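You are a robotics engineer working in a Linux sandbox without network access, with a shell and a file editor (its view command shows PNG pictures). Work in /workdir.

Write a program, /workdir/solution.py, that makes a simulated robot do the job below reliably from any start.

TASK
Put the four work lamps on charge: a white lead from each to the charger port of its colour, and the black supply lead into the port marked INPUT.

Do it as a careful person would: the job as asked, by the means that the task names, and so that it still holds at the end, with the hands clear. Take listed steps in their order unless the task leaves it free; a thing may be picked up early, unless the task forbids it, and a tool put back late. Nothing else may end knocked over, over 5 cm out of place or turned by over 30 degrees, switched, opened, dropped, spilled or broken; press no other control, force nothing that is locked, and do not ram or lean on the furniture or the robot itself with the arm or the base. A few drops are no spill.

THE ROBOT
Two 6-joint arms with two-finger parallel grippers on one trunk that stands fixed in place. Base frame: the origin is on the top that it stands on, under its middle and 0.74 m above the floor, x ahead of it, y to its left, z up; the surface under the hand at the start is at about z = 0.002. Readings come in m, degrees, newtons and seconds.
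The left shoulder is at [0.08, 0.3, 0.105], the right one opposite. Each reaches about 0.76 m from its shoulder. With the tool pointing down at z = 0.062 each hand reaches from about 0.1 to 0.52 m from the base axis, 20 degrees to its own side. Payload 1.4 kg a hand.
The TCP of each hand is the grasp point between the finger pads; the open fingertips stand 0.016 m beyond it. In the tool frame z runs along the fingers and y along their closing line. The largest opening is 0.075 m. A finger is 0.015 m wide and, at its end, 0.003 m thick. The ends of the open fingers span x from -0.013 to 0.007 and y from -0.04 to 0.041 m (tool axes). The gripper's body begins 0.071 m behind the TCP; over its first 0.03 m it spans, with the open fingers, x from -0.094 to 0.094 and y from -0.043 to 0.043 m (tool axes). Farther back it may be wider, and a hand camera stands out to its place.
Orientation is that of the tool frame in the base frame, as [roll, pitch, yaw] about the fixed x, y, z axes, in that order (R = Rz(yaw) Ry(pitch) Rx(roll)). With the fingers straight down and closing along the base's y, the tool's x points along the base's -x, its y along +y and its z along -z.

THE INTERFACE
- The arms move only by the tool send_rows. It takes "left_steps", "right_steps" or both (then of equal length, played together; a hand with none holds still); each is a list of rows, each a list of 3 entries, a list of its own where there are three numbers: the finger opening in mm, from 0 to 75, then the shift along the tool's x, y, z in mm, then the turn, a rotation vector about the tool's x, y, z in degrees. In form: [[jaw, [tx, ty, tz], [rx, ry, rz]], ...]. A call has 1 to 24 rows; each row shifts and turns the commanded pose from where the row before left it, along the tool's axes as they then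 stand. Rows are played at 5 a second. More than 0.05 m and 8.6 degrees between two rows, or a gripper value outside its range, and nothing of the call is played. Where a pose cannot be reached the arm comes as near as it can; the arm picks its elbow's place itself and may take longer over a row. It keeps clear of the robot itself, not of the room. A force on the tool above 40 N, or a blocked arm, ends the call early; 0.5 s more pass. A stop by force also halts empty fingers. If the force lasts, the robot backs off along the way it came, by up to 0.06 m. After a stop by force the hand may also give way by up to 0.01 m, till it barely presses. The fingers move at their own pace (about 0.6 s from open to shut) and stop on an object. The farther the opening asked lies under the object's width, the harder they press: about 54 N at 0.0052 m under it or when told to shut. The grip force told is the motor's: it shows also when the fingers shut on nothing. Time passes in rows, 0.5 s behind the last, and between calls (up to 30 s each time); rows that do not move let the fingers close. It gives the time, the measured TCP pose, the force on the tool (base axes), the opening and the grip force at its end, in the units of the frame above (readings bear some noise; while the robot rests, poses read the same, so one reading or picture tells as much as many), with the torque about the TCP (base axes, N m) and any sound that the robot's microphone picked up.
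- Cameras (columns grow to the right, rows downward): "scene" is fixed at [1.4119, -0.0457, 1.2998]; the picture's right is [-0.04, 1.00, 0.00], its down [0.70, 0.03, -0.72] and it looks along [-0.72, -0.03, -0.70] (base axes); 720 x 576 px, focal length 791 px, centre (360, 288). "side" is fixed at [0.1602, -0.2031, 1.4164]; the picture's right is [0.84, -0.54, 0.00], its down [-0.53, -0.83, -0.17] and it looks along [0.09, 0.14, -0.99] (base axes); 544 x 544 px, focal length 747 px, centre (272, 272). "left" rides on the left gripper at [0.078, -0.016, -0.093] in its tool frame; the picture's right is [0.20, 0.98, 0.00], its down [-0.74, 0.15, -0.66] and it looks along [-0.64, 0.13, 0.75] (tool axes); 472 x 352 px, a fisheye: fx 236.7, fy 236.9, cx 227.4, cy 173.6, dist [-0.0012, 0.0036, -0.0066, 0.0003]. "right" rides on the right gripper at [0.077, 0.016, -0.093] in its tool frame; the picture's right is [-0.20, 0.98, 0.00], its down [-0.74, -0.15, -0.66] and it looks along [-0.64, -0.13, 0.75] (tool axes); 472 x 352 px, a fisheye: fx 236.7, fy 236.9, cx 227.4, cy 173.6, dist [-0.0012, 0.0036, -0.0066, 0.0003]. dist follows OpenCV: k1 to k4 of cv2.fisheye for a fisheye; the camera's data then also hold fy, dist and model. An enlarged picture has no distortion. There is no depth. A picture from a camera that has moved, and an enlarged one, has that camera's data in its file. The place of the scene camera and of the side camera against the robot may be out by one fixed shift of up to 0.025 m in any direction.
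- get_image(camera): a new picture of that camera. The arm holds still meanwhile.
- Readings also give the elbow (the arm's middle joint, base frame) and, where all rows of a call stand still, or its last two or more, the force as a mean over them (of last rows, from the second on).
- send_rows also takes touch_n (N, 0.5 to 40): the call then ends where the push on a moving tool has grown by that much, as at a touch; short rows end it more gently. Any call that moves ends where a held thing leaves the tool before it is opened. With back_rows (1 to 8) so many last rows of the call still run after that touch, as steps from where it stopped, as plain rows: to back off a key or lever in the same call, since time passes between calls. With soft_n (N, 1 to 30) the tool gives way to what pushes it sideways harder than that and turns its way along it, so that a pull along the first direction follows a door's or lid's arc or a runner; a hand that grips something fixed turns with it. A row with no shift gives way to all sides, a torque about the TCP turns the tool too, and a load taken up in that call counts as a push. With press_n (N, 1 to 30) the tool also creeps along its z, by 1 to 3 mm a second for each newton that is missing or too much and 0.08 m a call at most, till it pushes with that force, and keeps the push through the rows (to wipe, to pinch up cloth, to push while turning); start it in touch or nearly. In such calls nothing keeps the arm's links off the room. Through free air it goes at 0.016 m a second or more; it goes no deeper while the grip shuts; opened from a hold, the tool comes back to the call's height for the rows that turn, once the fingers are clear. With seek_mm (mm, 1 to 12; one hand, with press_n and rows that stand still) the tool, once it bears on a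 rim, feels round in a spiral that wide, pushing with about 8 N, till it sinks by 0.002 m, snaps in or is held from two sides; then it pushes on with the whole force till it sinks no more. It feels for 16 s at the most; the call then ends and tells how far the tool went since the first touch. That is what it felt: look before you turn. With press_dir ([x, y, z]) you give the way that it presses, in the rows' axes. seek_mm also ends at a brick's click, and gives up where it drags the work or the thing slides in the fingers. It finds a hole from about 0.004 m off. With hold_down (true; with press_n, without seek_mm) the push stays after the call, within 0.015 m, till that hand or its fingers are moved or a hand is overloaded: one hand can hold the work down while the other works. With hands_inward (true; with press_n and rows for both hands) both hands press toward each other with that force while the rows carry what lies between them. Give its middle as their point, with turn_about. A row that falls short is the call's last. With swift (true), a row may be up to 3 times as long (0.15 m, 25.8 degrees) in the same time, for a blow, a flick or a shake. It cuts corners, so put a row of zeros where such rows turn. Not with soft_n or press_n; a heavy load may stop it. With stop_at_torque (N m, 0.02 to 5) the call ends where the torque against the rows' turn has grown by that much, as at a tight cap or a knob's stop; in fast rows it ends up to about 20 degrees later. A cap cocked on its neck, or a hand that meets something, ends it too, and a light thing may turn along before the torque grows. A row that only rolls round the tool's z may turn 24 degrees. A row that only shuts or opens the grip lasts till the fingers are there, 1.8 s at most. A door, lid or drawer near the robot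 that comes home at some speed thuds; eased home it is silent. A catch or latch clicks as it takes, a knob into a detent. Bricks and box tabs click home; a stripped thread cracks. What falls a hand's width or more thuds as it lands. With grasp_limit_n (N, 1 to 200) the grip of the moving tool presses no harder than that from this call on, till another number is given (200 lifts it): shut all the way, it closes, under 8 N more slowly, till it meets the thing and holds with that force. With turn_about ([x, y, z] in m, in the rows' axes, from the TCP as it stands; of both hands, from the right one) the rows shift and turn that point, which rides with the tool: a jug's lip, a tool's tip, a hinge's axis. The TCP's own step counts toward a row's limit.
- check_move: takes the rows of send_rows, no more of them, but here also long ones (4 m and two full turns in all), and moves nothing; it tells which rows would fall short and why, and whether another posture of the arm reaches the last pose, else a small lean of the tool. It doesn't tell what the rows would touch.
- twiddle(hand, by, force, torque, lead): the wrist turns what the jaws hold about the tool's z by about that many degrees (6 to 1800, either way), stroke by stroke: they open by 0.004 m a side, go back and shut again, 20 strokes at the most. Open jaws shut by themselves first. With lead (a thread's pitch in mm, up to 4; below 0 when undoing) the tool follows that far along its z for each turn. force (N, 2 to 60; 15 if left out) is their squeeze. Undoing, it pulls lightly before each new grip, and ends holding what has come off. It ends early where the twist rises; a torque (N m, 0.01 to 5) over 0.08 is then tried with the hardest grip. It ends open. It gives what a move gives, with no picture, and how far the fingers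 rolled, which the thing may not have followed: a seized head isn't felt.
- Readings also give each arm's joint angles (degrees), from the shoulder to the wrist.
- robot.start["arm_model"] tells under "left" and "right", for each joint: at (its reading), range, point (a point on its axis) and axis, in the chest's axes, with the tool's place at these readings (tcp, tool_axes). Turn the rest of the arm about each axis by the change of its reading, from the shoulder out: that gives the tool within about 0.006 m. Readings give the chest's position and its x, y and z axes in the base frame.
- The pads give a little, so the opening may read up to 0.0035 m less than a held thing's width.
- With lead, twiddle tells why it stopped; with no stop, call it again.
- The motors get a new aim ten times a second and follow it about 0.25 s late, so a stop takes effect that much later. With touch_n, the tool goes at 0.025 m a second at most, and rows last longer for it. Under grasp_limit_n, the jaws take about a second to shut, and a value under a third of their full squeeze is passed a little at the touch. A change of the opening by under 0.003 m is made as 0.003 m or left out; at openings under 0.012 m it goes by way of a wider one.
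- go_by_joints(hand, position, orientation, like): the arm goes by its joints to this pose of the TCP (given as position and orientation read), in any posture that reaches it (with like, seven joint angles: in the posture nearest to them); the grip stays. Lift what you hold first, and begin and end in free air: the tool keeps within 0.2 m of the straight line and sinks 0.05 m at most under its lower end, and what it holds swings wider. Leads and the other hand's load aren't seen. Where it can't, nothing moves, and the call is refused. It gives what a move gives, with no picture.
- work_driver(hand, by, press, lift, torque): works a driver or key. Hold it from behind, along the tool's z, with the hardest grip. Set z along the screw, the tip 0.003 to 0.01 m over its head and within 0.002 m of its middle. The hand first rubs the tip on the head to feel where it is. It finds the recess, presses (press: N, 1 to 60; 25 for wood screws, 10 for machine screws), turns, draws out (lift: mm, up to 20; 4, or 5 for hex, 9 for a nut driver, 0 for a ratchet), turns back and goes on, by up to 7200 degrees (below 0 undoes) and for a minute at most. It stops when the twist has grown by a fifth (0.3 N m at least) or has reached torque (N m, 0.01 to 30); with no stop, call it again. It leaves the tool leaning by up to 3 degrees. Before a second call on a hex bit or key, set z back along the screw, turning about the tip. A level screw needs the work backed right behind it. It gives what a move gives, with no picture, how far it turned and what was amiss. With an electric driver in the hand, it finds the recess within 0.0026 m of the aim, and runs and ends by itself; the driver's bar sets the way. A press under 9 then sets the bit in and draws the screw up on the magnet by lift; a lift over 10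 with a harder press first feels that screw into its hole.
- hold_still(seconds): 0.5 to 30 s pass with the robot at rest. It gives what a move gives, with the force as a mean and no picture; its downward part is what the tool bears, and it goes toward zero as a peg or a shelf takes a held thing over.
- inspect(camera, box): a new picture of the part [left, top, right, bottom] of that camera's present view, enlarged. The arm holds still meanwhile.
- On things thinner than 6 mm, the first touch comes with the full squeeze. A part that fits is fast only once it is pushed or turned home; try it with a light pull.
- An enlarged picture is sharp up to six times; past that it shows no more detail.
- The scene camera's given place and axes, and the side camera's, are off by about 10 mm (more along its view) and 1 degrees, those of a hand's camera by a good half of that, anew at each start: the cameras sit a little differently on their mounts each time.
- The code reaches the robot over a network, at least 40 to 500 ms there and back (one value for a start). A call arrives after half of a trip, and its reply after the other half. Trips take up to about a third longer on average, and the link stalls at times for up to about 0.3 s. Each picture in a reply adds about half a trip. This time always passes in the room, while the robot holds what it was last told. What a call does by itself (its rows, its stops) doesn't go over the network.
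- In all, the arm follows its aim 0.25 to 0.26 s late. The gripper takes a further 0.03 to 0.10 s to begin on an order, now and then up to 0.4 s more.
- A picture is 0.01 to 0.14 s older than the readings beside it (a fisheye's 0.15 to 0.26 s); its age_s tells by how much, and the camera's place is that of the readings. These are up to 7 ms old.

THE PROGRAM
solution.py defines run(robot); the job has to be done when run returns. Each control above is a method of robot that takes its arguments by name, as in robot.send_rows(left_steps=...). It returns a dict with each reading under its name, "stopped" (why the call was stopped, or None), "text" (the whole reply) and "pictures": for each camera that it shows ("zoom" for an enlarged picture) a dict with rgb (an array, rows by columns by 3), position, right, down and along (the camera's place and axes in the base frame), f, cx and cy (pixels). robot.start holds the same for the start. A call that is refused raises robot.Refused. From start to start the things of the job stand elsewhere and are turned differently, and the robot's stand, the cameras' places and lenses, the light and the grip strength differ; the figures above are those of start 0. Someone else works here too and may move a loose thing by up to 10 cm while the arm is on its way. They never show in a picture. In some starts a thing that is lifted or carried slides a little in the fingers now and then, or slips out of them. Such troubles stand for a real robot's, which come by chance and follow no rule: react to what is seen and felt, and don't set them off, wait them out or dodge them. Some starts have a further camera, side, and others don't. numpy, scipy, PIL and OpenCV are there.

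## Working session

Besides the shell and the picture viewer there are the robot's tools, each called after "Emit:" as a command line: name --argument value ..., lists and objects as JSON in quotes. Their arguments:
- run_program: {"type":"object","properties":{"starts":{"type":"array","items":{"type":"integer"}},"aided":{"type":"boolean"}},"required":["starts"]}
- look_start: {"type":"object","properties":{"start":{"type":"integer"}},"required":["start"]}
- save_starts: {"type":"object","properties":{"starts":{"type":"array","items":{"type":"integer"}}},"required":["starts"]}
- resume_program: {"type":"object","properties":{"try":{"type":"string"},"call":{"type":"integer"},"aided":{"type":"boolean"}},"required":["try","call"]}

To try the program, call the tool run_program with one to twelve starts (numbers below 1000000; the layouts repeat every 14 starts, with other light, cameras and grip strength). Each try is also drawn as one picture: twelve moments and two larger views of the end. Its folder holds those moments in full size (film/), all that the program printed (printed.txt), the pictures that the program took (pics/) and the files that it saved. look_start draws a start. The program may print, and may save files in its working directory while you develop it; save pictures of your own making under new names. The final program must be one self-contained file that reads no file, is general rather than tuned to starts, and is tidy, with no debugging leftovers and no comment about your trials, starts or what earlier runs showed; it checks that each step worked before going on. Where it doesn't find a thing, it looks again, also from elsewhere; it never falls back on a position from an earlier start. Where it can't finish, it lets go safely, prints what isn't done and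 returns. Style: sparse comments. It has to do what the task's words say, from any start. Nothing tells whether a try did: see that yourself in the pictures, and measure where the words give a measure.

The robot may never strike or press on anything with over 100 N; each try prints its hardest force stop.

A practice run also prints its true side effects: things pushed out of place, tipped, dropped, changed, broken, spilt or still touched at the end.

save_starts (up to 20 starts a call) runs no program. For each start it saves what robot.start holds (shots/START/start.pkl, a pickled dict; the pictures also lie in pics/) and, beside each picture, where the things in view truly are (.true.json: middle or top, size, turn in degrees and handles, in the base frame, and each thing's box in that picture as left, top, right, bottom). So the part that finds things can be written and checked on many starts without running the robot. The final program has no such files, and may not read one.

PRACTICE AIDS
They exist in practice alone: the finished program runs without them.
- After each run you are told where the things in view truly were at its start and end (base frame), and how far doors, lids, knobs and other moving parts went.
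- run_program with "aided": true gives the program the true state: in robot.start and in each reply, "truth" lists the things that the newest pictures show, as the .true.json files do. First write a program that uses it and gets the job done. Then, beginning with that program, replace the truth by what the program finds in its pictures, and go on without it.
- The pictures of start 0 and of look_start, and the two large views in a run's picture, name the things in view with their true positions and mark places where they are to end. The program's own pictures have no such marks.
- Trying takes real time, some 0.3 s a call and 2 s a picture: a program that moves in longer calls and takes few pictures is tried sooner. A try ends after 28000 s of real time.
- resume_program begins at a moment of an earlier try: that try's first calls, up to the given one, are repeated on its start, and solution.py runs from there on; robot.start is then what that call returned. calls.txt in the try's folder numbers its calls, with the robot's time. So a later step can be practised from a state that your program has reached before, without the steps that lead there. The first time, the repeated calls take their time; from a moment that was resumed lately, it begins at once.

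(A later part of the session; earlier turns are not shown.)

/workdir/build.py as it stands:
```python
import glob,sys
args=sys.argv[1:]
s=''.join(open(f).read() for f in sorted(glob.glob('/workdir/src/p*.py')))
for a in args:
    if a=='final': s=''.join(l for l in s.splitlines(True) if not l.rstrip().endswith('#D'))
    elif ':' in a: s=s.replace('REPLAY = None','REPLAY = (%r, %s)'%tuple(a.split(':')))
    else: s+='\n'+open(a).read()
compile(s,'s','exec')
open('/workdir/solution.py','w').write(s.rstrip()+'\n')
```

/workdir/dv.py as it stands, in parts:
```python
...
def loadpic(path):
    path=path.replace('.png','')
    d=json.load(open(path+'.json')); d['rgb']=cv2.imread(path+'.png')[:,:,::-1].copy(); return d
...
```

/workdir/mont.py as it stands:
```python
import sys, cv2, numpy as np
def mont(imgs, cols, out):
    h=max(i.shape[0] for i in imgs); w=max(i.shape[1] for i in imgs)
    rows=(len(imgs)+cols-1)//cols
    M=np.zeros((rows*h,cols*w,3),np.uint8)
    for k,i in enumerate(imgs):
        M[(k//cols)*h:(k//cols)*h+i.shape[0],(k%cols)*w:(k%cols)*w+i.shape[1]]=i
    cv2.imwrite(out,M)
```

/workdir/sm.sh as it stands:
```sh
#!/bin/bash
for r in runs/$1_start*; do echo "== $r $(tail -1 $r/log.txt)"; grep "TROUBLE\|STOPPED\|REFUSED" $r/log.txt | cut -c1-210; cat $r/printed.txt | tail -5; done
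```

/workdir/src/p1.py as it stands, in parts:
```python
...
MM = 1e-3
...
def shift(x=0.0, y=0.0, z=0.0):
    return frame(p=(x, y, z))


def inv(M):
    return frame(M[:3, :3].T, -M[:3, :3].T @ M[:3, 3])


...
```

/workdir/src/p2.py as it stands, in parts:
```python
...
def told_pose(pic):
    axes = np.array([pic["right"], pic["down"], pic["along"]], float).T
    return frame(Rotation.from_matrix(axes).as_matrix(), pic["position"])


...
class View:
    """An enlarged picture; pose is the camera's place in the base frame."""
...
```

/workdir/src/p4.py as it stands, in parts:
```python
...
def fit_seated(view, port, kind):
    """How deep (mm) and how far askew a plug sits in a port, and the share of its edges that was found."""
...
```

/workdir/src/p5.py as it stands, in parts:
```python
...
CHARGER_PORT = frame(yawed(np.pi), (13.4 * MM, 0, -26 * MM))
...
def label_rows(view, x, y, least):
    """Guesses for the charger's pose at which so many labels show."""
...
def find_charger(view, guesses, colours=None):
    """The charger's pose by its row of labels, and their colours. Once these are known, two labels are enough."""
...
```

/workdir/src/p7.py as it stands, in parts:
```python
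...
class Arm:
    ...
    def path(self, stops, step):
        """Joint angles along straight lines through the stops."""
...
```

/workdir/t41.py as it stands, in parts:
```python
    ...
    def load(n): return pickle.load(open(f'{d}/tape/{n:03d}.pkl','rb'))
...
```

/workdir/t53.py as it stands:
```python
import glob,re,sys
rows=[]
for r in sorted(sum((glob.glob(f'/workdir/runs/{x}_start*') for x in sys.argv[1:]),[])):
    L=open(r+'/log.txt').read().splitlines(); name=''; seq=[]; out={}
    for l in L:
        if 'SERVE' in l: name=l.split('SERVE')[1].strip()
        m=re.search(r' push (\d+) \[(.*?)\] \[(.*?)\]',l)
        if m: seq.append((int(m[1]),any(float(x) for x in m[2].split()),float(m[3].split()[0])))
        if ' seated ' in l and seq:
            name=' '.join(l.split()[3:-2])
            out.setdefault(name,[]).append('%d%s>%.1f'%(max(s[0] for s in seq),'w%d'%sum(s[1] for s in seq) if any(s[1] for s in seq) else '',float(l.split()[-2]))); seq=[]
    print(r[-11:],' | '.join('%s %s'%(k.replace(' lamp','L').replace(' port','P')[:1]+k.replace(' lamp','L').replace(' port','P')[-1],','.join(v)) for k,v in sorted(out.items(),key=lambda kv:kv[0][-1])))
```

View /workdir/v/a.png

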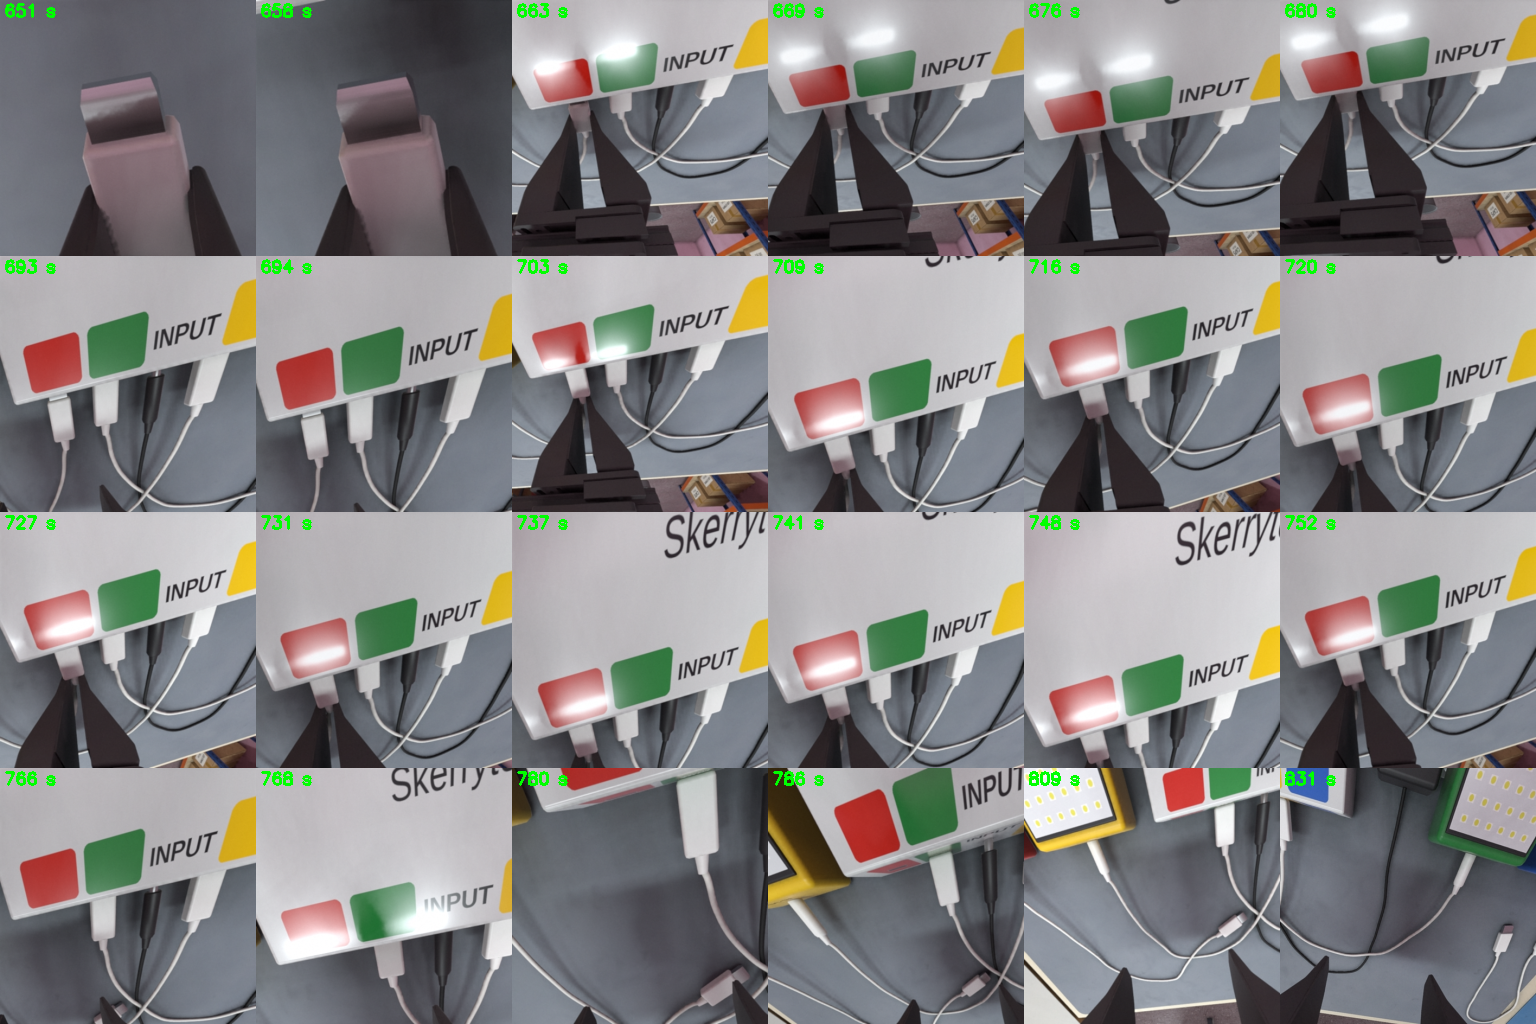

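```bash
cd /workdir; cat > t81.py <<'E'
import glob,json,os,sys,numpy as np
for r in sorted(glob.glob('runs/%s_start*'%sys.argv[1])):
    C=[(int(l.split()[0]),float(l.split()[1])) for l in open(r+'/calls.txt') if l.split()[-1]=='inspect']
    files=sorted(glob.glob(r+'/pics/*_zoom.json'),key=lambda f:int(os.path.basename(f).split('_')[0]))
    P=np.array([json.load(open(f))['position'] for f in files]); t=np.array([c[1] for c in C])
    over=t[(P[:,2]>0.222)]
    groups=np.split(over,np.where(np.diff(over)>45)[0]+1)
    low=(P[:,2]<0.15)&(P[:,0]<0.2); runs=[len(g) for g in np.split(np.where(low)[0],np.where(np.diff(np.where(low)[0])>1)[0]+1)]
    print(r[5:],'overviews',[(int(g[0]),len(g)) for g in groups],'longest stays at a port',sorted(runs)[-3:])
E
python t81.py "03[56]"; python build.py
```

```text
035_start135 overviews [(20, 7), (111, 8)] longest stays at a port [14, 16, 16]
035_start136 overviews [(19, 4), (97, 13)] longest stays at a port [14, 15, 15]
035_start137 overviews [(25, 6), (128, 7)] longest stays at a port [12, 13, 14]
035_start138 overviews [(24, 5), (122, 7)] longest stays at a port [14, 14, 17]
035_start139 overviews [(21, 6), (110, 7)] longest stays at a port [14, 14, 15]
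035_start140 overviews [(22, 6), (114, 7)] longest stays at a port [15, 15, 18]
035_start141 overviews [(22, 5), (115, 7)] longest stays at a port [15, 15, 16]
035_start142 overviews [(19, 7), (104, 7)] longest stays at a port [15, 16, 27]
035_start143 overviews [(19, 5), (98, 7)] longest stays at a port [14, 15, 15]
035_start144 overviews [(26, 6), (133, 7)] longest stays at a port [13, 14, 16]
035_start145 overviews [(20, 7), (108, 7)] longest stays at a port [13, 13, 15]
035_start146 overviews [(23, 6), (119, 7)] longest stays at a port [15, 15, 15]
036_start147 overviews [(21, 13)] longest stays at a port [15, 15, 17]
036_start148 overviews [(22, 5), (113, 7)] longest stays at a port [14, 15, 25]
036_start173019 overviews [(21, 6), (87, 7)] longest stays at a port [14, 15, 26]
036_start21877 overviews [(25, 6), (126, 8)] longest stays at a port [14, 15, 20]
036_start266542 overviews [(19, 4), (100, 7)] longest stays at a port [15, 15, 15]
036_start381907 overviews [(22, 5), (113, 7), (793, 13)] longest stays at a port [14, 15, 23]
036_start48611 overviews [(24, 5), (123, 7)] longest stays at a port [14, 17, 27]
036_start5003 overviews [(23, 7), (121, 7)] longest stays at a port [15, 15, 16]
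036_start504476 overviews [(22, 6), (113, 7)] longest stays at a port [14, 16, 19]
036_start719358 overviews [(20, 4), (100, 13)] longest stays at a port [13, 13, 14]
036_start90234 overviews [(19, 6), (105, 7)] longest stays at a port [15, 15, 16]
036_start987653 overviews [(27, 6), (136, 8)] longest stays at a port [15, 15, 20]
```

Emit:
run_program --starts '[381907,21877]'

```text
start 381907: the program ran to its end; ended at 1029 s after 815 calls; force stops 0; side effects: none; picture: runs/037_start381907/film.png
truly, at the start (base frame, m): white lead middle [0.456, -0.355, 0.004]; white flat plug middle [0.348, -0.374, 0.007], turned 115.0 degrees; white round plug middle [0.37, -0.423, 0.007], turned 115.0 degrees; white lead middle [0.411, -0.257, 0.004]; white flat plug middle [0.303, -0.268, 0.007], turned 110.0 degrees; white round plug middle [0.321, -0.319, 0.007], turned 110.0 degrees; white lead middle [0.502, 0.06, 0.001]; white flat plug middle [0.395, 0.037, 0.007], turned 88.0 degrees; white round plug middle [0.397, 0.091, 0.007], turned 88.0 degrees; white lead middle [0.395, 0.246, 0.004]; white flat plug middle [0.3, 0.193, 0.007], turned 105.0 degrees; white round plug middle [0.286, 0.245, 0.007], turned 105.0 degrees; black supply lead middle [0.353, -0.036, 0.004]; black round plug middle [0.321, -0.144, 0.007], turned 91.0 degrees; lantern deck middle [0.382, 0.468, 0.028], turned 82.0 degrees; yellow work lamp middle [0.208, -0.271, 0.028], turned 95.0 degrees
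truly, at the end (base frame, m): white lead middle [0.33, -0.285, 0.014]; white flat plug middle [0.234, -0.179, 0.028], turned 90.0 degrees; white round plug middle [0.233, -0.388, 0.028], turned 90.0 degrees; white lead middle [0.333, -0.179, 0.014]; white flat plug middle [0.234, -0.083, 0.028], turned 90.0 degrees; white round plug middle [0.233, -0.271, 0.028], turned 90.0 degrees; white lead middle [0.325, -0.027, 0.014]; white flat plug middle [0.234, -0.147, 0.028], turned 91.0 degrees; white round plug middle [0.233, 0.091, 0.028], turned 89.0 degrees; white lead middle [0.323, 0.072, 0.014]; white flat plug middle [0.234, -0.051, 0.027], turned 91.0 degrees; white round plug middle [0.233, 0.195, 0.028], turned 89.0 degrees; black supply lead middle [0.322, -0.035, 0.008]; black round plug middle [0.233, -0.115, 0.028], turned 91.0 degrees; lantern deck middle [0.382, 0.468, 0.028], turned 82.0 degrees; led board middle [0.211, 0.382, 0.043], turned 90.0 degrees

start 21877: the program ran to its end; ended at 1394 s after 946 calls; force stops 0; side effects: none; picture: runs/037_start21877/film.png
truly, at the start (base frame, m): white lead middle [0.425, -0.318, 0.004]; white flat plug middle [0.316, -0.332, 0.007], turned 112.0 degrees; white round plug middle [0.336, -0.382, 0.007], turned 112.0 degrees; white lead middle [0.351, -0.189, 0.004]; white flat plug middle [0.245, -0.164, 0.007], turned 91.0 degrees; white round plug middle [0.245, -0.218, 0.007], turned 91.0 degrees; white lead middle [0.423, 0.091, 0.004]; white flat plug middle [0.314, 0.077, 0.007], turned 83.0 degrees; white round plug middle [0.321, 0.131, 0.007], turned 83.0 degrees; white lead middle [0.296, 0.186, 0.004]; white flat plug middle [0.187, 0.179, 0.007], turned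 79.0 degrees; white round plug middle [0.197, 0.232, 0.007], turned 79.0 degrees; black supply lead middle [0.36, -0.025, 0.004]; black round plug middle [0.334, -0.106, 0.007], turned 87.0 degrees; lantern deck middle [0.382, 0.468, 0.028], turned 82.0 degrees; led board middle [0.211, 0.382, 0.043], turned 90.0 degrees
truly, at the end (base frame, m): white lead middle [0.33, -0.285, 0.014]; white flat plug middle [0.234, -0.179, 0.028], turned 90.0 degrees; white round plug middle [0.233, -0.388, 0.027], turned 90.0 degrees; white lead middle [0.332, -0.182, 0.013]; white flat plug middle [0.234, -0.083, 0.028], turned 89.0 degrees; white round plug middle [0.234, -0.281, 0.028], turned 91.0 degrees; white lead middle [0.325, -0.03, 0.015]; white flat plug middle [0.234, -0.147, 0.029], turned 91.0 degrees; white round plug middle [0.233, 0.088, 0.028], turned 89.0 degrees; white lead middle [0.322, 0.076, 0.014]; white flat plug middle [0.234, -0.051, 0.027], turned 91.0 degrees; white round plug middle [0.233, 0.201, 0.028], turned 89.0 degrees; black supply lead middle [0.322, -0.044, 0.007]; black round plug middle [0.233, -0.115, 0.027], turned 90.0 degrees; lantern deck middle [0.382, 0.468, 0.028], turned 82.0 degrees; led board middle [0.211, 0.382, 0.043], turned 90.0 degrees
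```

```bash
cd /workdir; python build.py final; cmp solution.py old/solution_final_035.py && echo final_restored; ./sm.sh 037; python t53.py 037; grep -E "SERVE|heard|stance| lay |seated .* port" runs/037_start21877/log.txt | grep -v "^   \." | cut -c1-70 | head -50
```

```text
final_restored
== runs/037_start21877 1393.5 946 END []
 503.2 305 TROUBLE serve a plug cannot be made out serve/fetch/pick/hover
== runs/037_start381907 1029.2 815 END []
_start21877 y1 26w1>1.2 | r1 11>0.1 | I1 14>0.2 | y3 17>0.1 | r3 14>0.1 | g4 17w1>0.8 | g4 20>0.1 | y5 10w4>0.8 | b5 17w1>0.8 | g6 17>0.1 | b6 20>1.1 | I7 11>0.0 | b8 17>0.2
start381907 y1 16w1>0.1 | r1 17w1>0.1 | b1 26w1>1.2 | b2 17>0.2 | g3 14>0.4 | b4 17w1>0.2 | I6 14>0.0 | g7 14>0.5 | y8 17>0.1 | I8 17w1>0.9 | r9 20>0.2
 218.9  88 lay [310.   227.73] [310.   227.73] 0
 249.1 104 lay [310.   177.73] [310.   177.73] 0.00308
 306.3 135 SERVE INPUT
 371.2 183 SERVE yellow lamp
 465.4 279 heard snap
 482.6 295 SERVE yellow port
 508.7 308 SERVE yellow port
 542.5 325 lay [ 310.   -162.27] [ 310.   -162.27] 0
 613.4 378 seated yellow port 4.23 0.143 1
 617.1 381 seated yellow port 4.14 0.0994 1
 617.1 382 stance 28.5 0
 657.1 417 heard snap
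 669.3 428 seated yellow port 9.31 1.18 1
 669.3 428 SERVE red lamp
 725.0 467 heard snap
 738.6 478 SERVE red port
 795.1 519 heard snap
 806.1 528 seated red port 9.43 0.0576 1
 806.1 528 SERVE green lamp
 836.1 543 lay [310.    27.73] [320.    37.73] 0.0314
 901.7 591 heard snap
 918.4 605 SERVE green port
 998.9 662 seated green port 5.06 0.143 1
1002.9 665 seated green port 5.09 0.127 1
1002.9 666 stance 28.5 1
1035.5 692 heard snap
1045.8 700 seated green port 8.64 0.0575 1
1045.8 700 SERVE blue lamp
1077.0 715 lay [310.   137.73] [310.   137.73] 0
1138.8 760 heard snap
1152.6 771 SERVE blue port
1236.9 832 seated blue port 5.38 0.246 1
1243.7 835 seated blue port 5.18 0.36 1
1243.7 836 stance 28.5 0
1278.1 865 heard snap
1287.5 873 seated blue port 9.16 1.07 1
1287.5 873 SERVE INPUT
1321.4 899 heard snap
1358.8 923 seated blue port 9.23 1.07 1
1364.8 926 seated yellow port 9.13 0.821 1
1372.2 932 seated green port 8.68 0.742 1
1375.7 935 seated red port 9.28 0.000652 1
```

```bash
cd /workdir; cat > t82.py <<'E'
from dv import *
run='036_start381907'
C=[(int(l.split()[0]),float(l.split()[1])) for l in open(f'runs/{run}/calls.txt') if l.split()[-1]=='inspect']
files=sorted(glob.glob(f'runs/{run}/pics/*_zoom.png'),key=lambda f:int(os.path.basename(f).split('_')[0]))
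cols=['red','green','yellow','blue']; T=None
for (n,t),f in zip(C,files):
    if not 696<=t<=753: continue
    p=loadpic(f); v=View(p,told_pose(p))
    guesses=([T] if T is not None else [])+list(label_rows(v,(0.15,0.26),(-0.24,0.0),2))
    M=find_charger(v,guesses,cols)[0]
    if M is None: print(n,t,'no charger'); continue
    T=M; port=M@shift(y=-64*MM)@CHARGER_PORT
    d,sk,sh=fit_seated(v,port,'flat')
    cam=inv(port)@v.pose
    print(n,'%.0f s depth %.1f skew %.1f share %.2f'%(t,d,np.degrees(sk),sh),'cam',cam[:3,3]*1000)
E
python t82.py; sed -n '/^5[2-9][0-9] /p;/^6[0-2][0-9] /p' runs/036_start381907/calls.txt | awk '$2>749 && $2<764' | tr '\n' ';'; grep -E "SERVE red port" -A28 runs/037_start381907/log.txt >/dev/null; awk '/SERVE red port/{f=1} f&&!/^   \./&&/push|stance|seated|heard/{print substr($0,1,90); n++} n>24{exit}' runs/037_start381907/log.txt
```

```text
516 697 s depth 4.0 skew 0.3 share 1.00 cam [ 26.45 -15.62 128.93]
518 699 s depth 4.0 skew 0.3 share 1.00 cam [ 26.37 -15.87 120.84]
521 703 s depth 3.9 skew 0.4 share 1.00 cam [ 27.02 -15.59  99.83]
523 707 s depth 3.8 skew 1.5 share 1.00 cam [ 28.4    5.45 101.2 ]
525 709 s depth 3.8 skew 1.9 share 1.00 cam [ 29.69   5.86 102.29]
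528 711 s depth 4.0 skew 1.2 share 1.00 cam [ 30.61   6.11 102.92]
531 713 s depth 4.4 skew 1.1 share 1.00 cam [ 30.88   6.16 101.92]
534 716 s depth 4.9 skew 1.0 share 1.00 cam [ 31.18   6.18 101.02]
537 718 s depth 5.6 skew 1.0 share 1.00 cam [ 31.79   6.16 100.72]
540 720 s depth 5.7 skew 1.0 share 1.00 cam [ 31.81   6.19 100.68]
543 722 s depth 6.1 skew 0.9 share 1.00 cam [ 32.09   6.22 100.61]
546 724 s depth 5.9 skew 1.8 share 1.00 cam [ 31.8    6.22 101.04]
549 727 s depth 5.9 skew 1.2 share 1.00 cam [ 31.3    4.75 101.29]
552 729 s depth 6.2 skew 1.1 share 1.00 cam [33.04  5.39 98.46]
555 731 s depth 6.2 skew 1.0 share 1.00 cam [31.36  7.16 99.39]
558 733 s depth 5.9 skew 0.9 share 1.00 cam [ 31.22   6.33 100.25]
561 735 s depth 5.8 skew 1.5 share 1.00 cam [ 31.75   5.43 100.18]
564 737 s depth 5.7 skew 0.6 share 1.00 cam [ 31.04   4.1  100.75]
567 739 s depth 6.2 skew 0.1 share 1.00 cam [32.53  4.67 97.56]
570 741 s depth 6.1 skew 0.3 share 1.00 cam [31.23  7.21 97.87]
573 744 s depth 5.9 skew 0.0 share 1.00 cam [30.86  6.7  98.56]
576 746 s depth 5.6 skew 0.9 share 1.00 cam [31.18  5.78 98.95]
579 748 s depth 5.6 skew 1.0 share 1.00 cam [30.8   3.91 99.14]
582 750 s depth 6.0 skew 0.0 share 1.00 cam [32.31  4.51 95.52]
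585 752 s depth 5.5 skew 0.1 share 1.00 cam [28.98  3.59 98.56]
581 749.4 s send_rows;582 749.6 s inspect;583 750.1 s check_move;584 751.4 s send_rows;585 751.7 s inspect;586 754.3 s send_rows;587 759.0 s send_rows;588 760.0 s go_by_joints;589 762.6 s send_rows;590 762.8 s inspect;591 763.3 s inspect; 712.6 529 push 5 [0. 0. 0.] [ 1.52 -0.4   0.25] [-0.2 -0.3 -0.6]
 714.6 532 push 8 [0. 0. 0.] [ 2.41 -0.27  0.27] [ 5.   2.1 -1.6]
 716.7 535 push 11 [0. 0. 0.] [ 3.4  -0.11  0.3 ] [10.1 -0.3 -1.6]
 718.8 538 push 14 [0. 0. 0.] [ 3.63 -0.08  0.28] [12.5 -0.4 -2.6]
 720.8 541 push 17 [0. 0. 0.] [6.02 0.08 0.34] [15.4 -0.1 -3. ]
 722.9 544 push 17 [0. 0. 0.] [9.16 0.13 0.41] [17.2 -1.3 -1.1]
 725.0 547 push 17 [0. 0. 0.] [9.19 0.12 0.39] [19.7  1.  -1.9]
 727.1 550 push 20 [0. 0. 0.] [9.26 0.17 0.42] [23.1 -1.8 -1.9]
 737.0 558 seated red port 9.59 0.233 1
 806.2 607 push 5 [0. 0. 0.] [1.92 0.12 0.41] [ 0.8  3.2 -1.8]
 808.2 610 push 8 [0. 0. 0.] [2.84 0.13 0.38] [ 6.   1.6 -2. ]
 810.2 613 push 11 [0. 0. 0.] [3.71 0.13 0.43] [10.4  0.  -0.3]
 812.3 616 push 14 [0. 0. 0.] [4.33 0.14 0.43] [13.9 -1.1 -0.9]
 814.7 619 push 17 [-0.33  0.    0.  ] [6.7  0.38 0.47] [14.1  4.4 -2.6]
 817.1 621 heard snap
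 817.1 622 push 17 [0. 0. 0.] [9.37 0.17 0.57] [17.5 -3.8 -0.3]
 829.2 632 seated blue lamp 9.64 0.152 1
 871.1 665 push 5 [0. 0. 0.] [ 1.23 -0.47 -0.87] [ 1.5  4.  -4. ]
 873.2 668 push 8 [0. 0. 0.] [ 2.   -0.28 -0.87] [ 4.   4.2 -4.4]
 875.3 671 push 11 [0. 0. 0.] [ 2.68 -0.09 -0.92] [ 5.4  6.3 -4.7]
 877.4 674 push 14 [0. 0. 0.] [ 4.02  0.03 -0.91] [ 9.6  4.6 -3.9]
 879.4 677 push 17 [0. 0. 0.] [ 4.14  0.02 -0.89] [13.5  1.1 -2.2]
 894.8 686 seated blue port 4.52 0.153 1
 898.1 689 seated blue port 4.25 0.122 0.988
 898.1 690 stance 28.5 0
```

```bash
cd /workdir && ls && wc -l solution.py && diff solution.py old/solution_final_035.py && echo same; grep -n "def " solution.py | head -150
```

```text
X2.pkl
__pycache__
b10.sh
build.py
cal.py
camcal.pkl
dev.py
dry.py
dv.py
e1.py
e10.py
e11.py
e2.py
e3.py
e4.py
e5.py
e6.py
e7.py
e8.py
e9.py
fing.pkl
fl.pkl
fm.pkl
fp.pkl
fp_old.pkl
hv.pkl
hv_old.pkl
kin.py
lag_021_start2.pkl
lag_021_start3.pkl
lg.sh
ln.sh
mont.py
mounts.pkl
o0
o1
old
pics
ref_charger.pkl
runs
seat.pkl
shots
sm.sh
solution.py
src
start0
sub.py
t10.py
t11.py
t12.py
t13.py
t14.py
t15.py
t16.py
t17.py
t18.py
t19.py
t20.py
t21.py
t22.py
t23.py
t24.py
t25.py
t26.py
t27.py
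t28.py
t29.py
t30.py
t31.py
t32.py
t33.py
t34.py
t35.py
t36.py
t37.py
t38.py
t39.py
t40.py
t41.py
t42.py
t43.py
t44.py
t45.py
t46.py
t47.py
t48.py
t49.py
t50.py
t51.py
t52.py
t53.py
t54.py
t55.py
t56.py
t57.py
t58.py
t59.py
t60.py
t61.py
t62.py
t63.py
t64.py
t65.py
t66.py
t67.py
t68.py
t69.py
t70.py
t71.py
t72.py
t73.py
t74.py
t75.py
t76.py
t77.py
t78.py
t79.py
t80.py
t81.py
t82.py
v
vw.py
w.pkl
1887 solution.py
same
22:def rotv(v):
26:def logr(R):
30:def yawed(angle):
34:def frame(R=np.eye(3), p=(0, 0, 0)):
40:def shift(x=0.0, y=0.0, z=0.0):
44:def inv(M):
48:def apply(M, P):
52:def nudge(M, x):
57:def offset(A, B):
62:def heading(M):
66:def level(M, z):
70:def pitched(angle):
74:def unit(v):
79:def dist(a, b):
83:def wrap(a):
87:def line(a, b, n):
94:def within(polygon, points, margin=0.0):
102:def patch(M, x, y, z=0.0):
107:def block(M, x, y, z):
111:def down_at(x, y, z, yaw=0.0):
117:def told_pose(pic):
125:    def __init__(self, pic):
137:    def box(self, P):
146:    def __init__(self, pic, pose):
156:    def slopes(self):
162:    def project(self, P):
165:    def inside(self, uv, margin=2):
168:    def sees(self, P):
175:    def hide(self, corners):
180:    def sample(self, uv, img=None):
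186:    def trace(self, M, edges):
192:    def search(self, uv, normal, reach, strength):
209:def fit_edges(M, parts, reaches, prior, bleed=0.5):
227:        def errors(M):
243:def vote(view, M, edges, moves):
255:def brighter(gradient):
259:def differs(gradient):
267:    def __init__(self, view, x, y, z, cell):
275:    def sweep(self, layers, angles, score, apart):
287:            def mean(k, shape):
292:            def box(k, x, y, length, width):
307:def around(p, radius):
318:def finger_edges(gap):
328:def finger_covers(mount, gap):
339:def find_mount(shots, nominal):
357:    def prior(M):
369:def ring(x, r, n=24):
374:def slab(x, w, h):
378:def rounded_box(x0, x1, w, h, r):
384:def arc(x, r, a0, a1, n):
390:    def __init__(self, width, height, reach, body, tip, creases):
407:def outline(view, M, points, spacing):
419:def plug_parts(view, M, kind, back=-1.0):
435:def lying(view, guess, loose=1.0):
440:def spread(*limits_and_counts):
445:def all_edges(parts):
449:def fit_plug(view, guess, kind, loose=1.0, wide=False):
463:def fit_close(view, plug):
476:def likeness(view, plug, kind):
502:    def share(patch):
505:    def cord(beyond):
516:def middle_of(plug):
523:    def __init__(self, kind, pose, merit=0.0):
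527:    def place(self):
531:def plug_guesses(view, x, y, kinds):
536:        def score(box):
550:def examine(view, guess, kind):
562:def find_plugs(view, x, y, kinds=tuple(SHAPES), least=LIKELY):
576:def fit_seated(view, port, kind):
582:    def parts(M):
585:    def prior(M):
601:def usual_hold(kind):
606:def fit_held(view, mount, kind, guess, play):
610:    def parts(M):
613:    def prior(M):
632:def rectangle(x, y, length, width, n, cut=2.5):
639:def dot(x, y, r):
649:def leaves_white(gradient):
653:def enters_white(gradient):
657:def leaves_yellow(gradient):
661:def colour_at(view, M, points):
674:def upright(view, guess):
679:def reach_px(view, M, length):
684:def beside(guess):
689:def fit_lamp(view, guesses):
709:def find_lamps(view, x, y):
713:    def score(box):
731:def label_colours(view, M):
736:def label_rows(view, x, y, least):
740:    def score(box):
753:def find_charger(view, guesses, colours=None):
778:def cord_gaps(view, plugs):
792:        def stripe(side):
807:    def gate(plug, tail, sign):
823:def find_rail(view, x, y):
840:def clutter(view, places):
863:    def __init__(self, robot, side):
880:    def take(self, reply):
888:    def pose(self):
891:    def trim(self, view, top):
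899:    def forward(self, q):
909:    def solve(self, M, q):
921:    def joints(self, M, q=None):
925:    def reaches(self, M, spare=0.012):
934:    def leant(self, M):
940:    def eased(self, M):
944:    def rows(self, poses):
957:    def allows(self, qs):
965:    def send(self, poses):
982:    def drive(self, qs):
985:    def glide(self, goal):
991:    def relax(self):
997:    def rise(self, z=SAFE_Z):
1009:    def travel(self, M, jaw=None):
1018:    def leaning(self, M, force, point):
1025:    def bear(self, M, force, point):
1033:    def path(self, stops, step):
1049:    def lead(self, qs):
1058:    def move(self, *stops, step=0.03, free=True):
1073:    def grip(self, jaw):
1077:    def calibrate(self):
1092:    def look(self, points):
1107:    def __init__(self, colour):
1111:    def still_backed(self):
1119:    def __init__(self, name, kind, holder, y=None, lamp=None):
1124:    def pose(self):
1127:    def plug_at(self, depth, y=0.0, z=0.0):
1133:    def __init__(self, pose, colours):
1140:    def __init__(self, robot):
1146:    def use(self, side):
1153:    def side_of(self, pose):
1156:    def overview(self, side, x, y, z=0.15, yaw=0.0):
1165:    def find_the_charger(self):
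1175:    def find_the_lamps(self, colours):
1198:    def note_rail(self, side, view):
1207:    def sight(self, arm, holder, y=0, trim=False):
1226:    def sight_port(self, arm, port, trim=False):
1229:    def visit(self, lamp):
1246:    def lamp_grip(arm, pose, aside=0.0):
1251:    def solids(self):
1255:    def plugs_in(self, view, x, y, kinds=tuple(SHAPES), least=LIKELY):
1265:    def loose(self):
1271:    def scan(self):
1295:    def recognise(self, found):
1305:    def pair(self, gaps):
1309:        def cost(a, b):
1319:    def socket(self, lamp):
1322:    def refind(self, arm, plug):
1339:def matches(these, those, cost):
1344:def merged(sightings):
```

```bash
cd /workdir && sed -n 1,21p solution.py && sed -n 855,1140p solution.py
```

```text
"""Plugs the four work lamps and the supply lead into the charger."""
import contextlib
import functools
import itertools
import math
import re

import cv2
import numpy as np
from scipy import ndimage, optimize, sparse
from scipy.sparse import csgraph
from scipy.spatial.transform import Rotation

MM = 1e-3
TABLE_Z, TOP_Z = 2 * MM, 54 * MM
DOWN = np.diag([-1.0, 1.0, -1.0])
EX, EY, EZ = np.eye(3)


# ---------------------------------------------------------------- geometry


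class Stuck(Exception):
    """A step could not be done."""


class Arm:
    """Poses are given in the base frame; tilt and lift correct what the motors read."""

    def __init__(self, robot, side):
        self.robot, self.side = robot, side
        model, chest = robot.start["arm_model"][side], np.array(robot.start["chest position"])
        self.home = np.radians(model["at"])[JOINTS]
        self.limits = np.radians(model["range"])[JOINTS]
        self.points = np.array(model["point"])[JOINTS] + chest
        self.axes = unit(np.array(model["axis"])[JOINTS])
        self.rest = frame(Rotation.from_matrix(np.array(model["tool_axes"]).T).as_matrix(), model["tcp"] + chest)
        self.rising = np.radians([0.3, 0.85, 0.6, 0.55, 0.55, 0.7])
        self.falling = -np.radians([0.3, 1.15, 1.0, 0.6, 0.55, 0.7])
        self.tilt, self.lift = np.eye(3), 0.0
        self.jaw, self.adrift, self.heard = 75.0, False, ""
        self.take(robot.start)
        self.command, self.park = self.read.copy(), self.read.copy()
        self.lens = Lens(robot.start["pictures"][side])
        self.mount = self.nominal = inv(self.read) @ told_pose(robot.start["pictures"][side])

    def take(self, reply):
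        side = self.side
        self.read = frame(Rotation.from_euler("xyz", reply[side + "_orientation"], degrees=True).as_matrix(),
                          reply[side + "_position"])
        self.q = self.solve(self.read, np.radians(reply[side + "_joint angles"])[JOINTS])[0]
        self.gap, self.reply = reply[side + "_finger_gap"], reply

    @property
    def pose(self):
        return frame(self.tilt @ self.read[:3, :3], self.read[:3, 3] + EZ * self.lift)

    def trim(self, view, top):
        """Corrects the readings, and the view, by a lamp's or the charger's level top; gives its corrected pose."""
        before = self.pose
        self.tilt = rotv(np.cross(top[:3, 2], EZ)) @ self.tilt
        self.lift += TOP_Z - (self.pose @ inv(before) @ top)[2, 3]
        view.pose = self.pose @ inv(before) @ view.pose
        return self.pose @ inv(before) @ top

    def forward(self, q):
        M, points, axes = np.eye(4), [], []
        for point, axis, turn in zip(self.points, self.axes, q - self.home):
            points.append(apply(M, point))
            axes.append(M[:3, :3] @ axis)
            R = rotv(axis * turn)
            M = M @ frame(R, point - R @ point)
        M, axes = M @ self.rest, np.array(axes)
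        return M, np.vstack([np.cross(axes, M[:3, 3] - points).T, axes.T])

    def solve(self, M, q):
        q, scale = q.copy(), np.array([1, 1, 1, 0.2, 0.2, 0.2])
        for _ in range(40):
            at, J = self.forward(q)
            e = np.r_[M[:3, 3] - at[:3, 3], logr(M[:3, :3] @ at[:3, :3].T)] * scale
            if np.abs(e).max() < 2e-6:
                break
            J = J * scale[:, None]
            step = np.linalg.solve(J.T @ J + 1e-5 * np.eye(6), J.T @ e)
            q += step * min(1, 0.3 / np.abs(step).max())
        return q, np.abs(e).max()

    def joints(self, M, q=None):
        read = frame(self.tilt.T @ M[:3, :3], M[:3, 3] - EZ * self.lift)
        return self.solve(read, self.q if q is None else q)

    def reaches(self, M, spare=0.012):
        """Whether the pose, and one a little farther out, lie inside the joints' ranges."""
        out = unit((M[:3, 3] - self.points[0]) * [1, 1, 0]) * spare
        for target in (M, shift(*out) @ M):
            q, miss = self.joints(target, self.home)
            if miss > 1e-4 or (q < self.limits[:, 0] + 0.02).any() or (q > self.limits[:, 1] - 0.02).any():
                return False
        return True

    def leant(self, M):
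        """The pose with the fingers leaning outward as little as brings it in reach, or None."""
        axis = np.cross(unit((M[:3, 3] - self.points[0]) * [1, 1, 0]), EZ)
        poses = (frame(rotv(axis * angle) @ M[:3, :3], M[:3, 3]) for angle in np.arange(0, 0.55, 0.03))
        return next((pose for pose in poses if self.reaches(pose, 0.004)), None)

    def eased(self, M):
        pose = self.leant(M)
        return M if pose is None else pose

    def rows(self, poses):
        """The rows from the command through these poses, and the pose after each row."""
        rows, stops = [], [self.command]
        for M in poses:
            at = stops[-1]
            move, turn = M[:3, 3] - at[:3, 3], logr(M[:3, :3] @ at[:3, :3].T)
            n = int(max(np.linalg.norm(move) / 0.048, np.linalg.norm(turn) / 0.145)) + 1
            for k in range(1, n + 1):
                R = stops[-1][:3, :3]
                rows.append([float(self.jaw), (R.T @ move / n / MM).tolist(), np.degrees(R.T @ turn / n).tolist()])
                stops.append(frame(rotv(turn * k / n) @ at[:3, :3], at[:3, 3] + move * k / n))
        return rows, stops[1:]

    def allows(self, qs):
        """Whether the arm's own checks let these commands through."""
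        if (qs[-1] < self.limits[:, 0]).any() or (qs[-1] > self.limits[:, 1]).any():
            return False
        rows = self.rows([self.forward(q)[0] for q in qs])[0]
        text = self.robot.check_move(**{self.side + "_steps": rows[:24]})["text"]
        return "fall short" not in text

    def send(self, poses):
        """Plays the commands; tells whether all of them were let through."""
        (rows, stops), self.heard = self.rows(poses), ""
        for first in range(0, len(rows), 24):
            self.take(self.robot.send_rows(**{self.side + "_steps": rows[first:first + 24]}))
            self.heard += str(self.reply.get("heard", ""))
            if self.reply["stopped"]:
                self.command = self.read.copy()
                self.adrift |= "now the measured" not in str(self.reply["stopped"])
                return False
            short = re.search(r"out of reach.*?row (\d+)", self.reply["text"])
            if short:
                self.command, self.adrift = stops[first + int(short[1]) - 1], True
                return False
        self.command = stops[-1]
        return True

    def drive(self, qs):
        return self.send([self.forward(q)[0] for q in qs])

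    def glide(self, goal):
        """Commands in small steps of the joints from the present one to this one."""
        now = self.solve(self.command, self.q)[0]
        steps = int(np.abs(goal - now).max() / 0.1) + 1
        return [now + (goal - now) * k / steps for k in range(1, steps + 1)]

    def relax(self):
        for _ in range(3):
            goal = self.q + (self.rising + self.falling) / 2
            if self.drive(self.glide(goal) + [goal]):
                return

    def rise(self, z=SAFE_Z):
        """Goes straight up into free air; after a hard push or a stop it sets the commanded pose anew there."""
        if self.pose[2, 3] < z - 0.008:
            self.move(self.eased(shift(z=z - self.pose[2, 3]) @ self.pose), free=False)
        if self.adrift:
            pose = shift(z=0.008) @ self.read
            angles = Rotation.from_matrix(pose[:3, :3]).as_euler("xyz", degrees=True).tolist()
            with contextlib.suppress(self.robot.Refused):
                self.take(self.robot.go_by_joints(hand=self.side, position=pose[:3, 3].tolist(), orientation=angles,
                                                  like=self.reply[self.side + "_joint angles"]))
                self.command, self.adrift = pose, False

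    def travel(self, M, jaw=None):
        """Goes to a pose by way of a height that clears everything on the table; the fingers move only up there."""
        self.rise()
        self.jaw = jaw or self.jaw
        over = shift(z=max(0.0, SAFE_Z - M[2, 3])) @ M
        if abs(wrap(heading(M) - heading(self.pose))) > 2:
            self.move(down_at(*self.pose[:3, 3]))
        return self.move(self.eased(over), self.eased(M))

    def leaning(self, M, force, point):
        """The command under which the soft joints rest at a pose while a point of it pushes with this force."""
        q = self.joints(M)[0]
        J = self.forward(q)[1]
        torque = J.T @ np.r_[force, np.cross(point - M[:3, 3], force)]
        return q + (self.rising + self.falling) / 2 + torque / STIFFNESS

    def bear(self, M, force, point):
        """Pushes like that, unless the command would come too near the robot's body or a joint's end."""
        qs = self.glide(self.leaning(M, force, point))
        if not self.allows(qs + [self.leaning(M, force + 0.7 * unit(force), point)]):
            return False
        self.drive(qs + qs[-1:] * 2)
        return True

    def path(self, stops, step):
        """Joint angles along straight lines through the stops."""
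        at, qs = self.pose, [self.q]
        for M in stops:
            if len(qs) > 1 and np.allclose(M, at):
                continue
            move, turn = M[:3, 3] - at[:3, 3], logr(M[:3, :3] @ at[:3, :3].T)
            n = int(max(np.linalg.norm(move) / step, np.linalg.norm(turn) / (4 * step))) + 1
            for k in np.arange(1, n + 1) / n:
                q, miss = self.joints(frame(rotv(turn * k) @ at[:3, :3], at[:3, 3] + move * k), qs[-1])
                if miss > 0.004:
                    raise Stuck("a pose is out of reach")
                qs.append(np.clip(q, self.limits[:, 0] + 0.02, self.limits[:, 1] - 0.02))
            at = M
        return qs

    def lead(self, qs):
        """The path's commands: each joint is led by its friction, on the side that it moves to."""
        middle, band = (self.rising + self.falling) / 2, (self.rising - self.falling) / 2
        side, out = np.zeros(6), []
        for a, b in zip(qs, qs[1:]):
            side = np.where(np.abs(b - a) > [6e-4, 6e-4, 6e-4, 1e-3, 1e-3, 3e-3], np.sign(b - a), side)
            out.append(b + middle + band * side)
        return out, side

    def move(self, *stops, step=0.03, free=True):
        """Goes through the stops and gives by how much it missed; in free air it learns the joints' friction."""
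        qs = self.path(stops, step)
        commands, side = self.lead(qs)
        whole = self.drive(commands + commands[-1:] * 2 + [qs[-1] + (self.rising + self.falling) / 2])
        miss, twist = np.linalg.norm(offset(self.pose, stops[-1]).reshape(2, 3), axis=1)[::-1]
        self.adrift |= bool(miss > (0.015 if free else 0.03) or twist > 0.12)
        if not whole and (self.reply["stopped"] or miss > 0.008):
            raise Stuck("a move was cut short")
        if free and whole and miss < 0.015:
            short = np.clip(qs[-1] - self.q, -0.006, 0.006) * np.where(np.abs(qs[-1] - qs[0]) > 0.005, 0.7, 0.35)
            self.rising = np.clip(self.rising + short * (side > 0), -0.01, 0.05)
            self.falling = np.clip(self.falling + short * (side < 0), -0.05, 0.01)
        return miss

    def grip(self, jaw):
        self.jaw = jaw
        self.send([self.command] * 2)

    def calibrate(self):
        """Finds where the hand's camera truly sits."""
        side, best = np.sign(self.park[1, 3]), 0.0
        for x, y in ((0.33, 0.2), (0.3, 0.1), (0.3, 0.26)):
            self.travel(down_at(x, side * y, SAFE_Z))
            shots = []
            for jaw in (66, 20):
                self.grip(jaw)
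                shots.append((self.look(patch(self.pose, (-25, 18), (-48, 48), 10)), self.gap))
            mount, quality = find_mount(shots, self.nominal)
            if quality > best:
                self.mount, best = mount, quality
            if best > 0.85:
                break

    def look(self, points):
        """An enlarged picture that shows these points of the base frame, as far as the camera can."""
        camera = self.pose @ self.mount
        box = self.lens.box(apply(inv(camera), points))
        pic = self.robot.inspect(camera=self.side, box=box)["pictures"]["zoom"]
        view = View(pic, camera)
        view.covers = finger_covers(self.mount, self.gap)
        return view


# ---------------------------------------------------------------- knowing the table

class Lamp:
    """backed is its pose as it stood once it was pushed against its rail."""

    def __init__(self, colour):
        self.colour, self.pose, self.backed = colour, None, None

    @property
    def still_backed(self):
        return (self.backed is not None and dist(self.pose[:2, 3], self.backed[:2, 3]) < 0.014
                and abs(heading(self.pose) - heading(self.backed)) < 0.12)


class Port:
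    """A socket on a lamp, or on the charger at y mm from its middle."""

    def __init__(self, name, kind, holder, y=None, lamp=None):
        self.name, self.kind, self.holder, self.y, self.lamp = name, kind, holder, y, lamp
        self.plug, self.home, self.failures = None, False, 0

    @property
    def pose(self):
        return self.holder.pose @ (LAMP_PORT if self.y is None else shift(y=self.y * MM) @ CHARGER_PORT)

    def plug_at(self, depth, y=0.0, z=0.0):
        """The pose of a plug whose tip is so many mm inside."""
        return self.pose @ shift(depth * MM - SHAPES[self.kind].reach, y * MM, z * MM)


class Charger:
    def __init__(self, pose, colours):
        self.pose, self.colours = pose, colours


class Table:
    """What is known of the things on the table, and the looking that keeps it true."""

    def __init__(self, robot):
```

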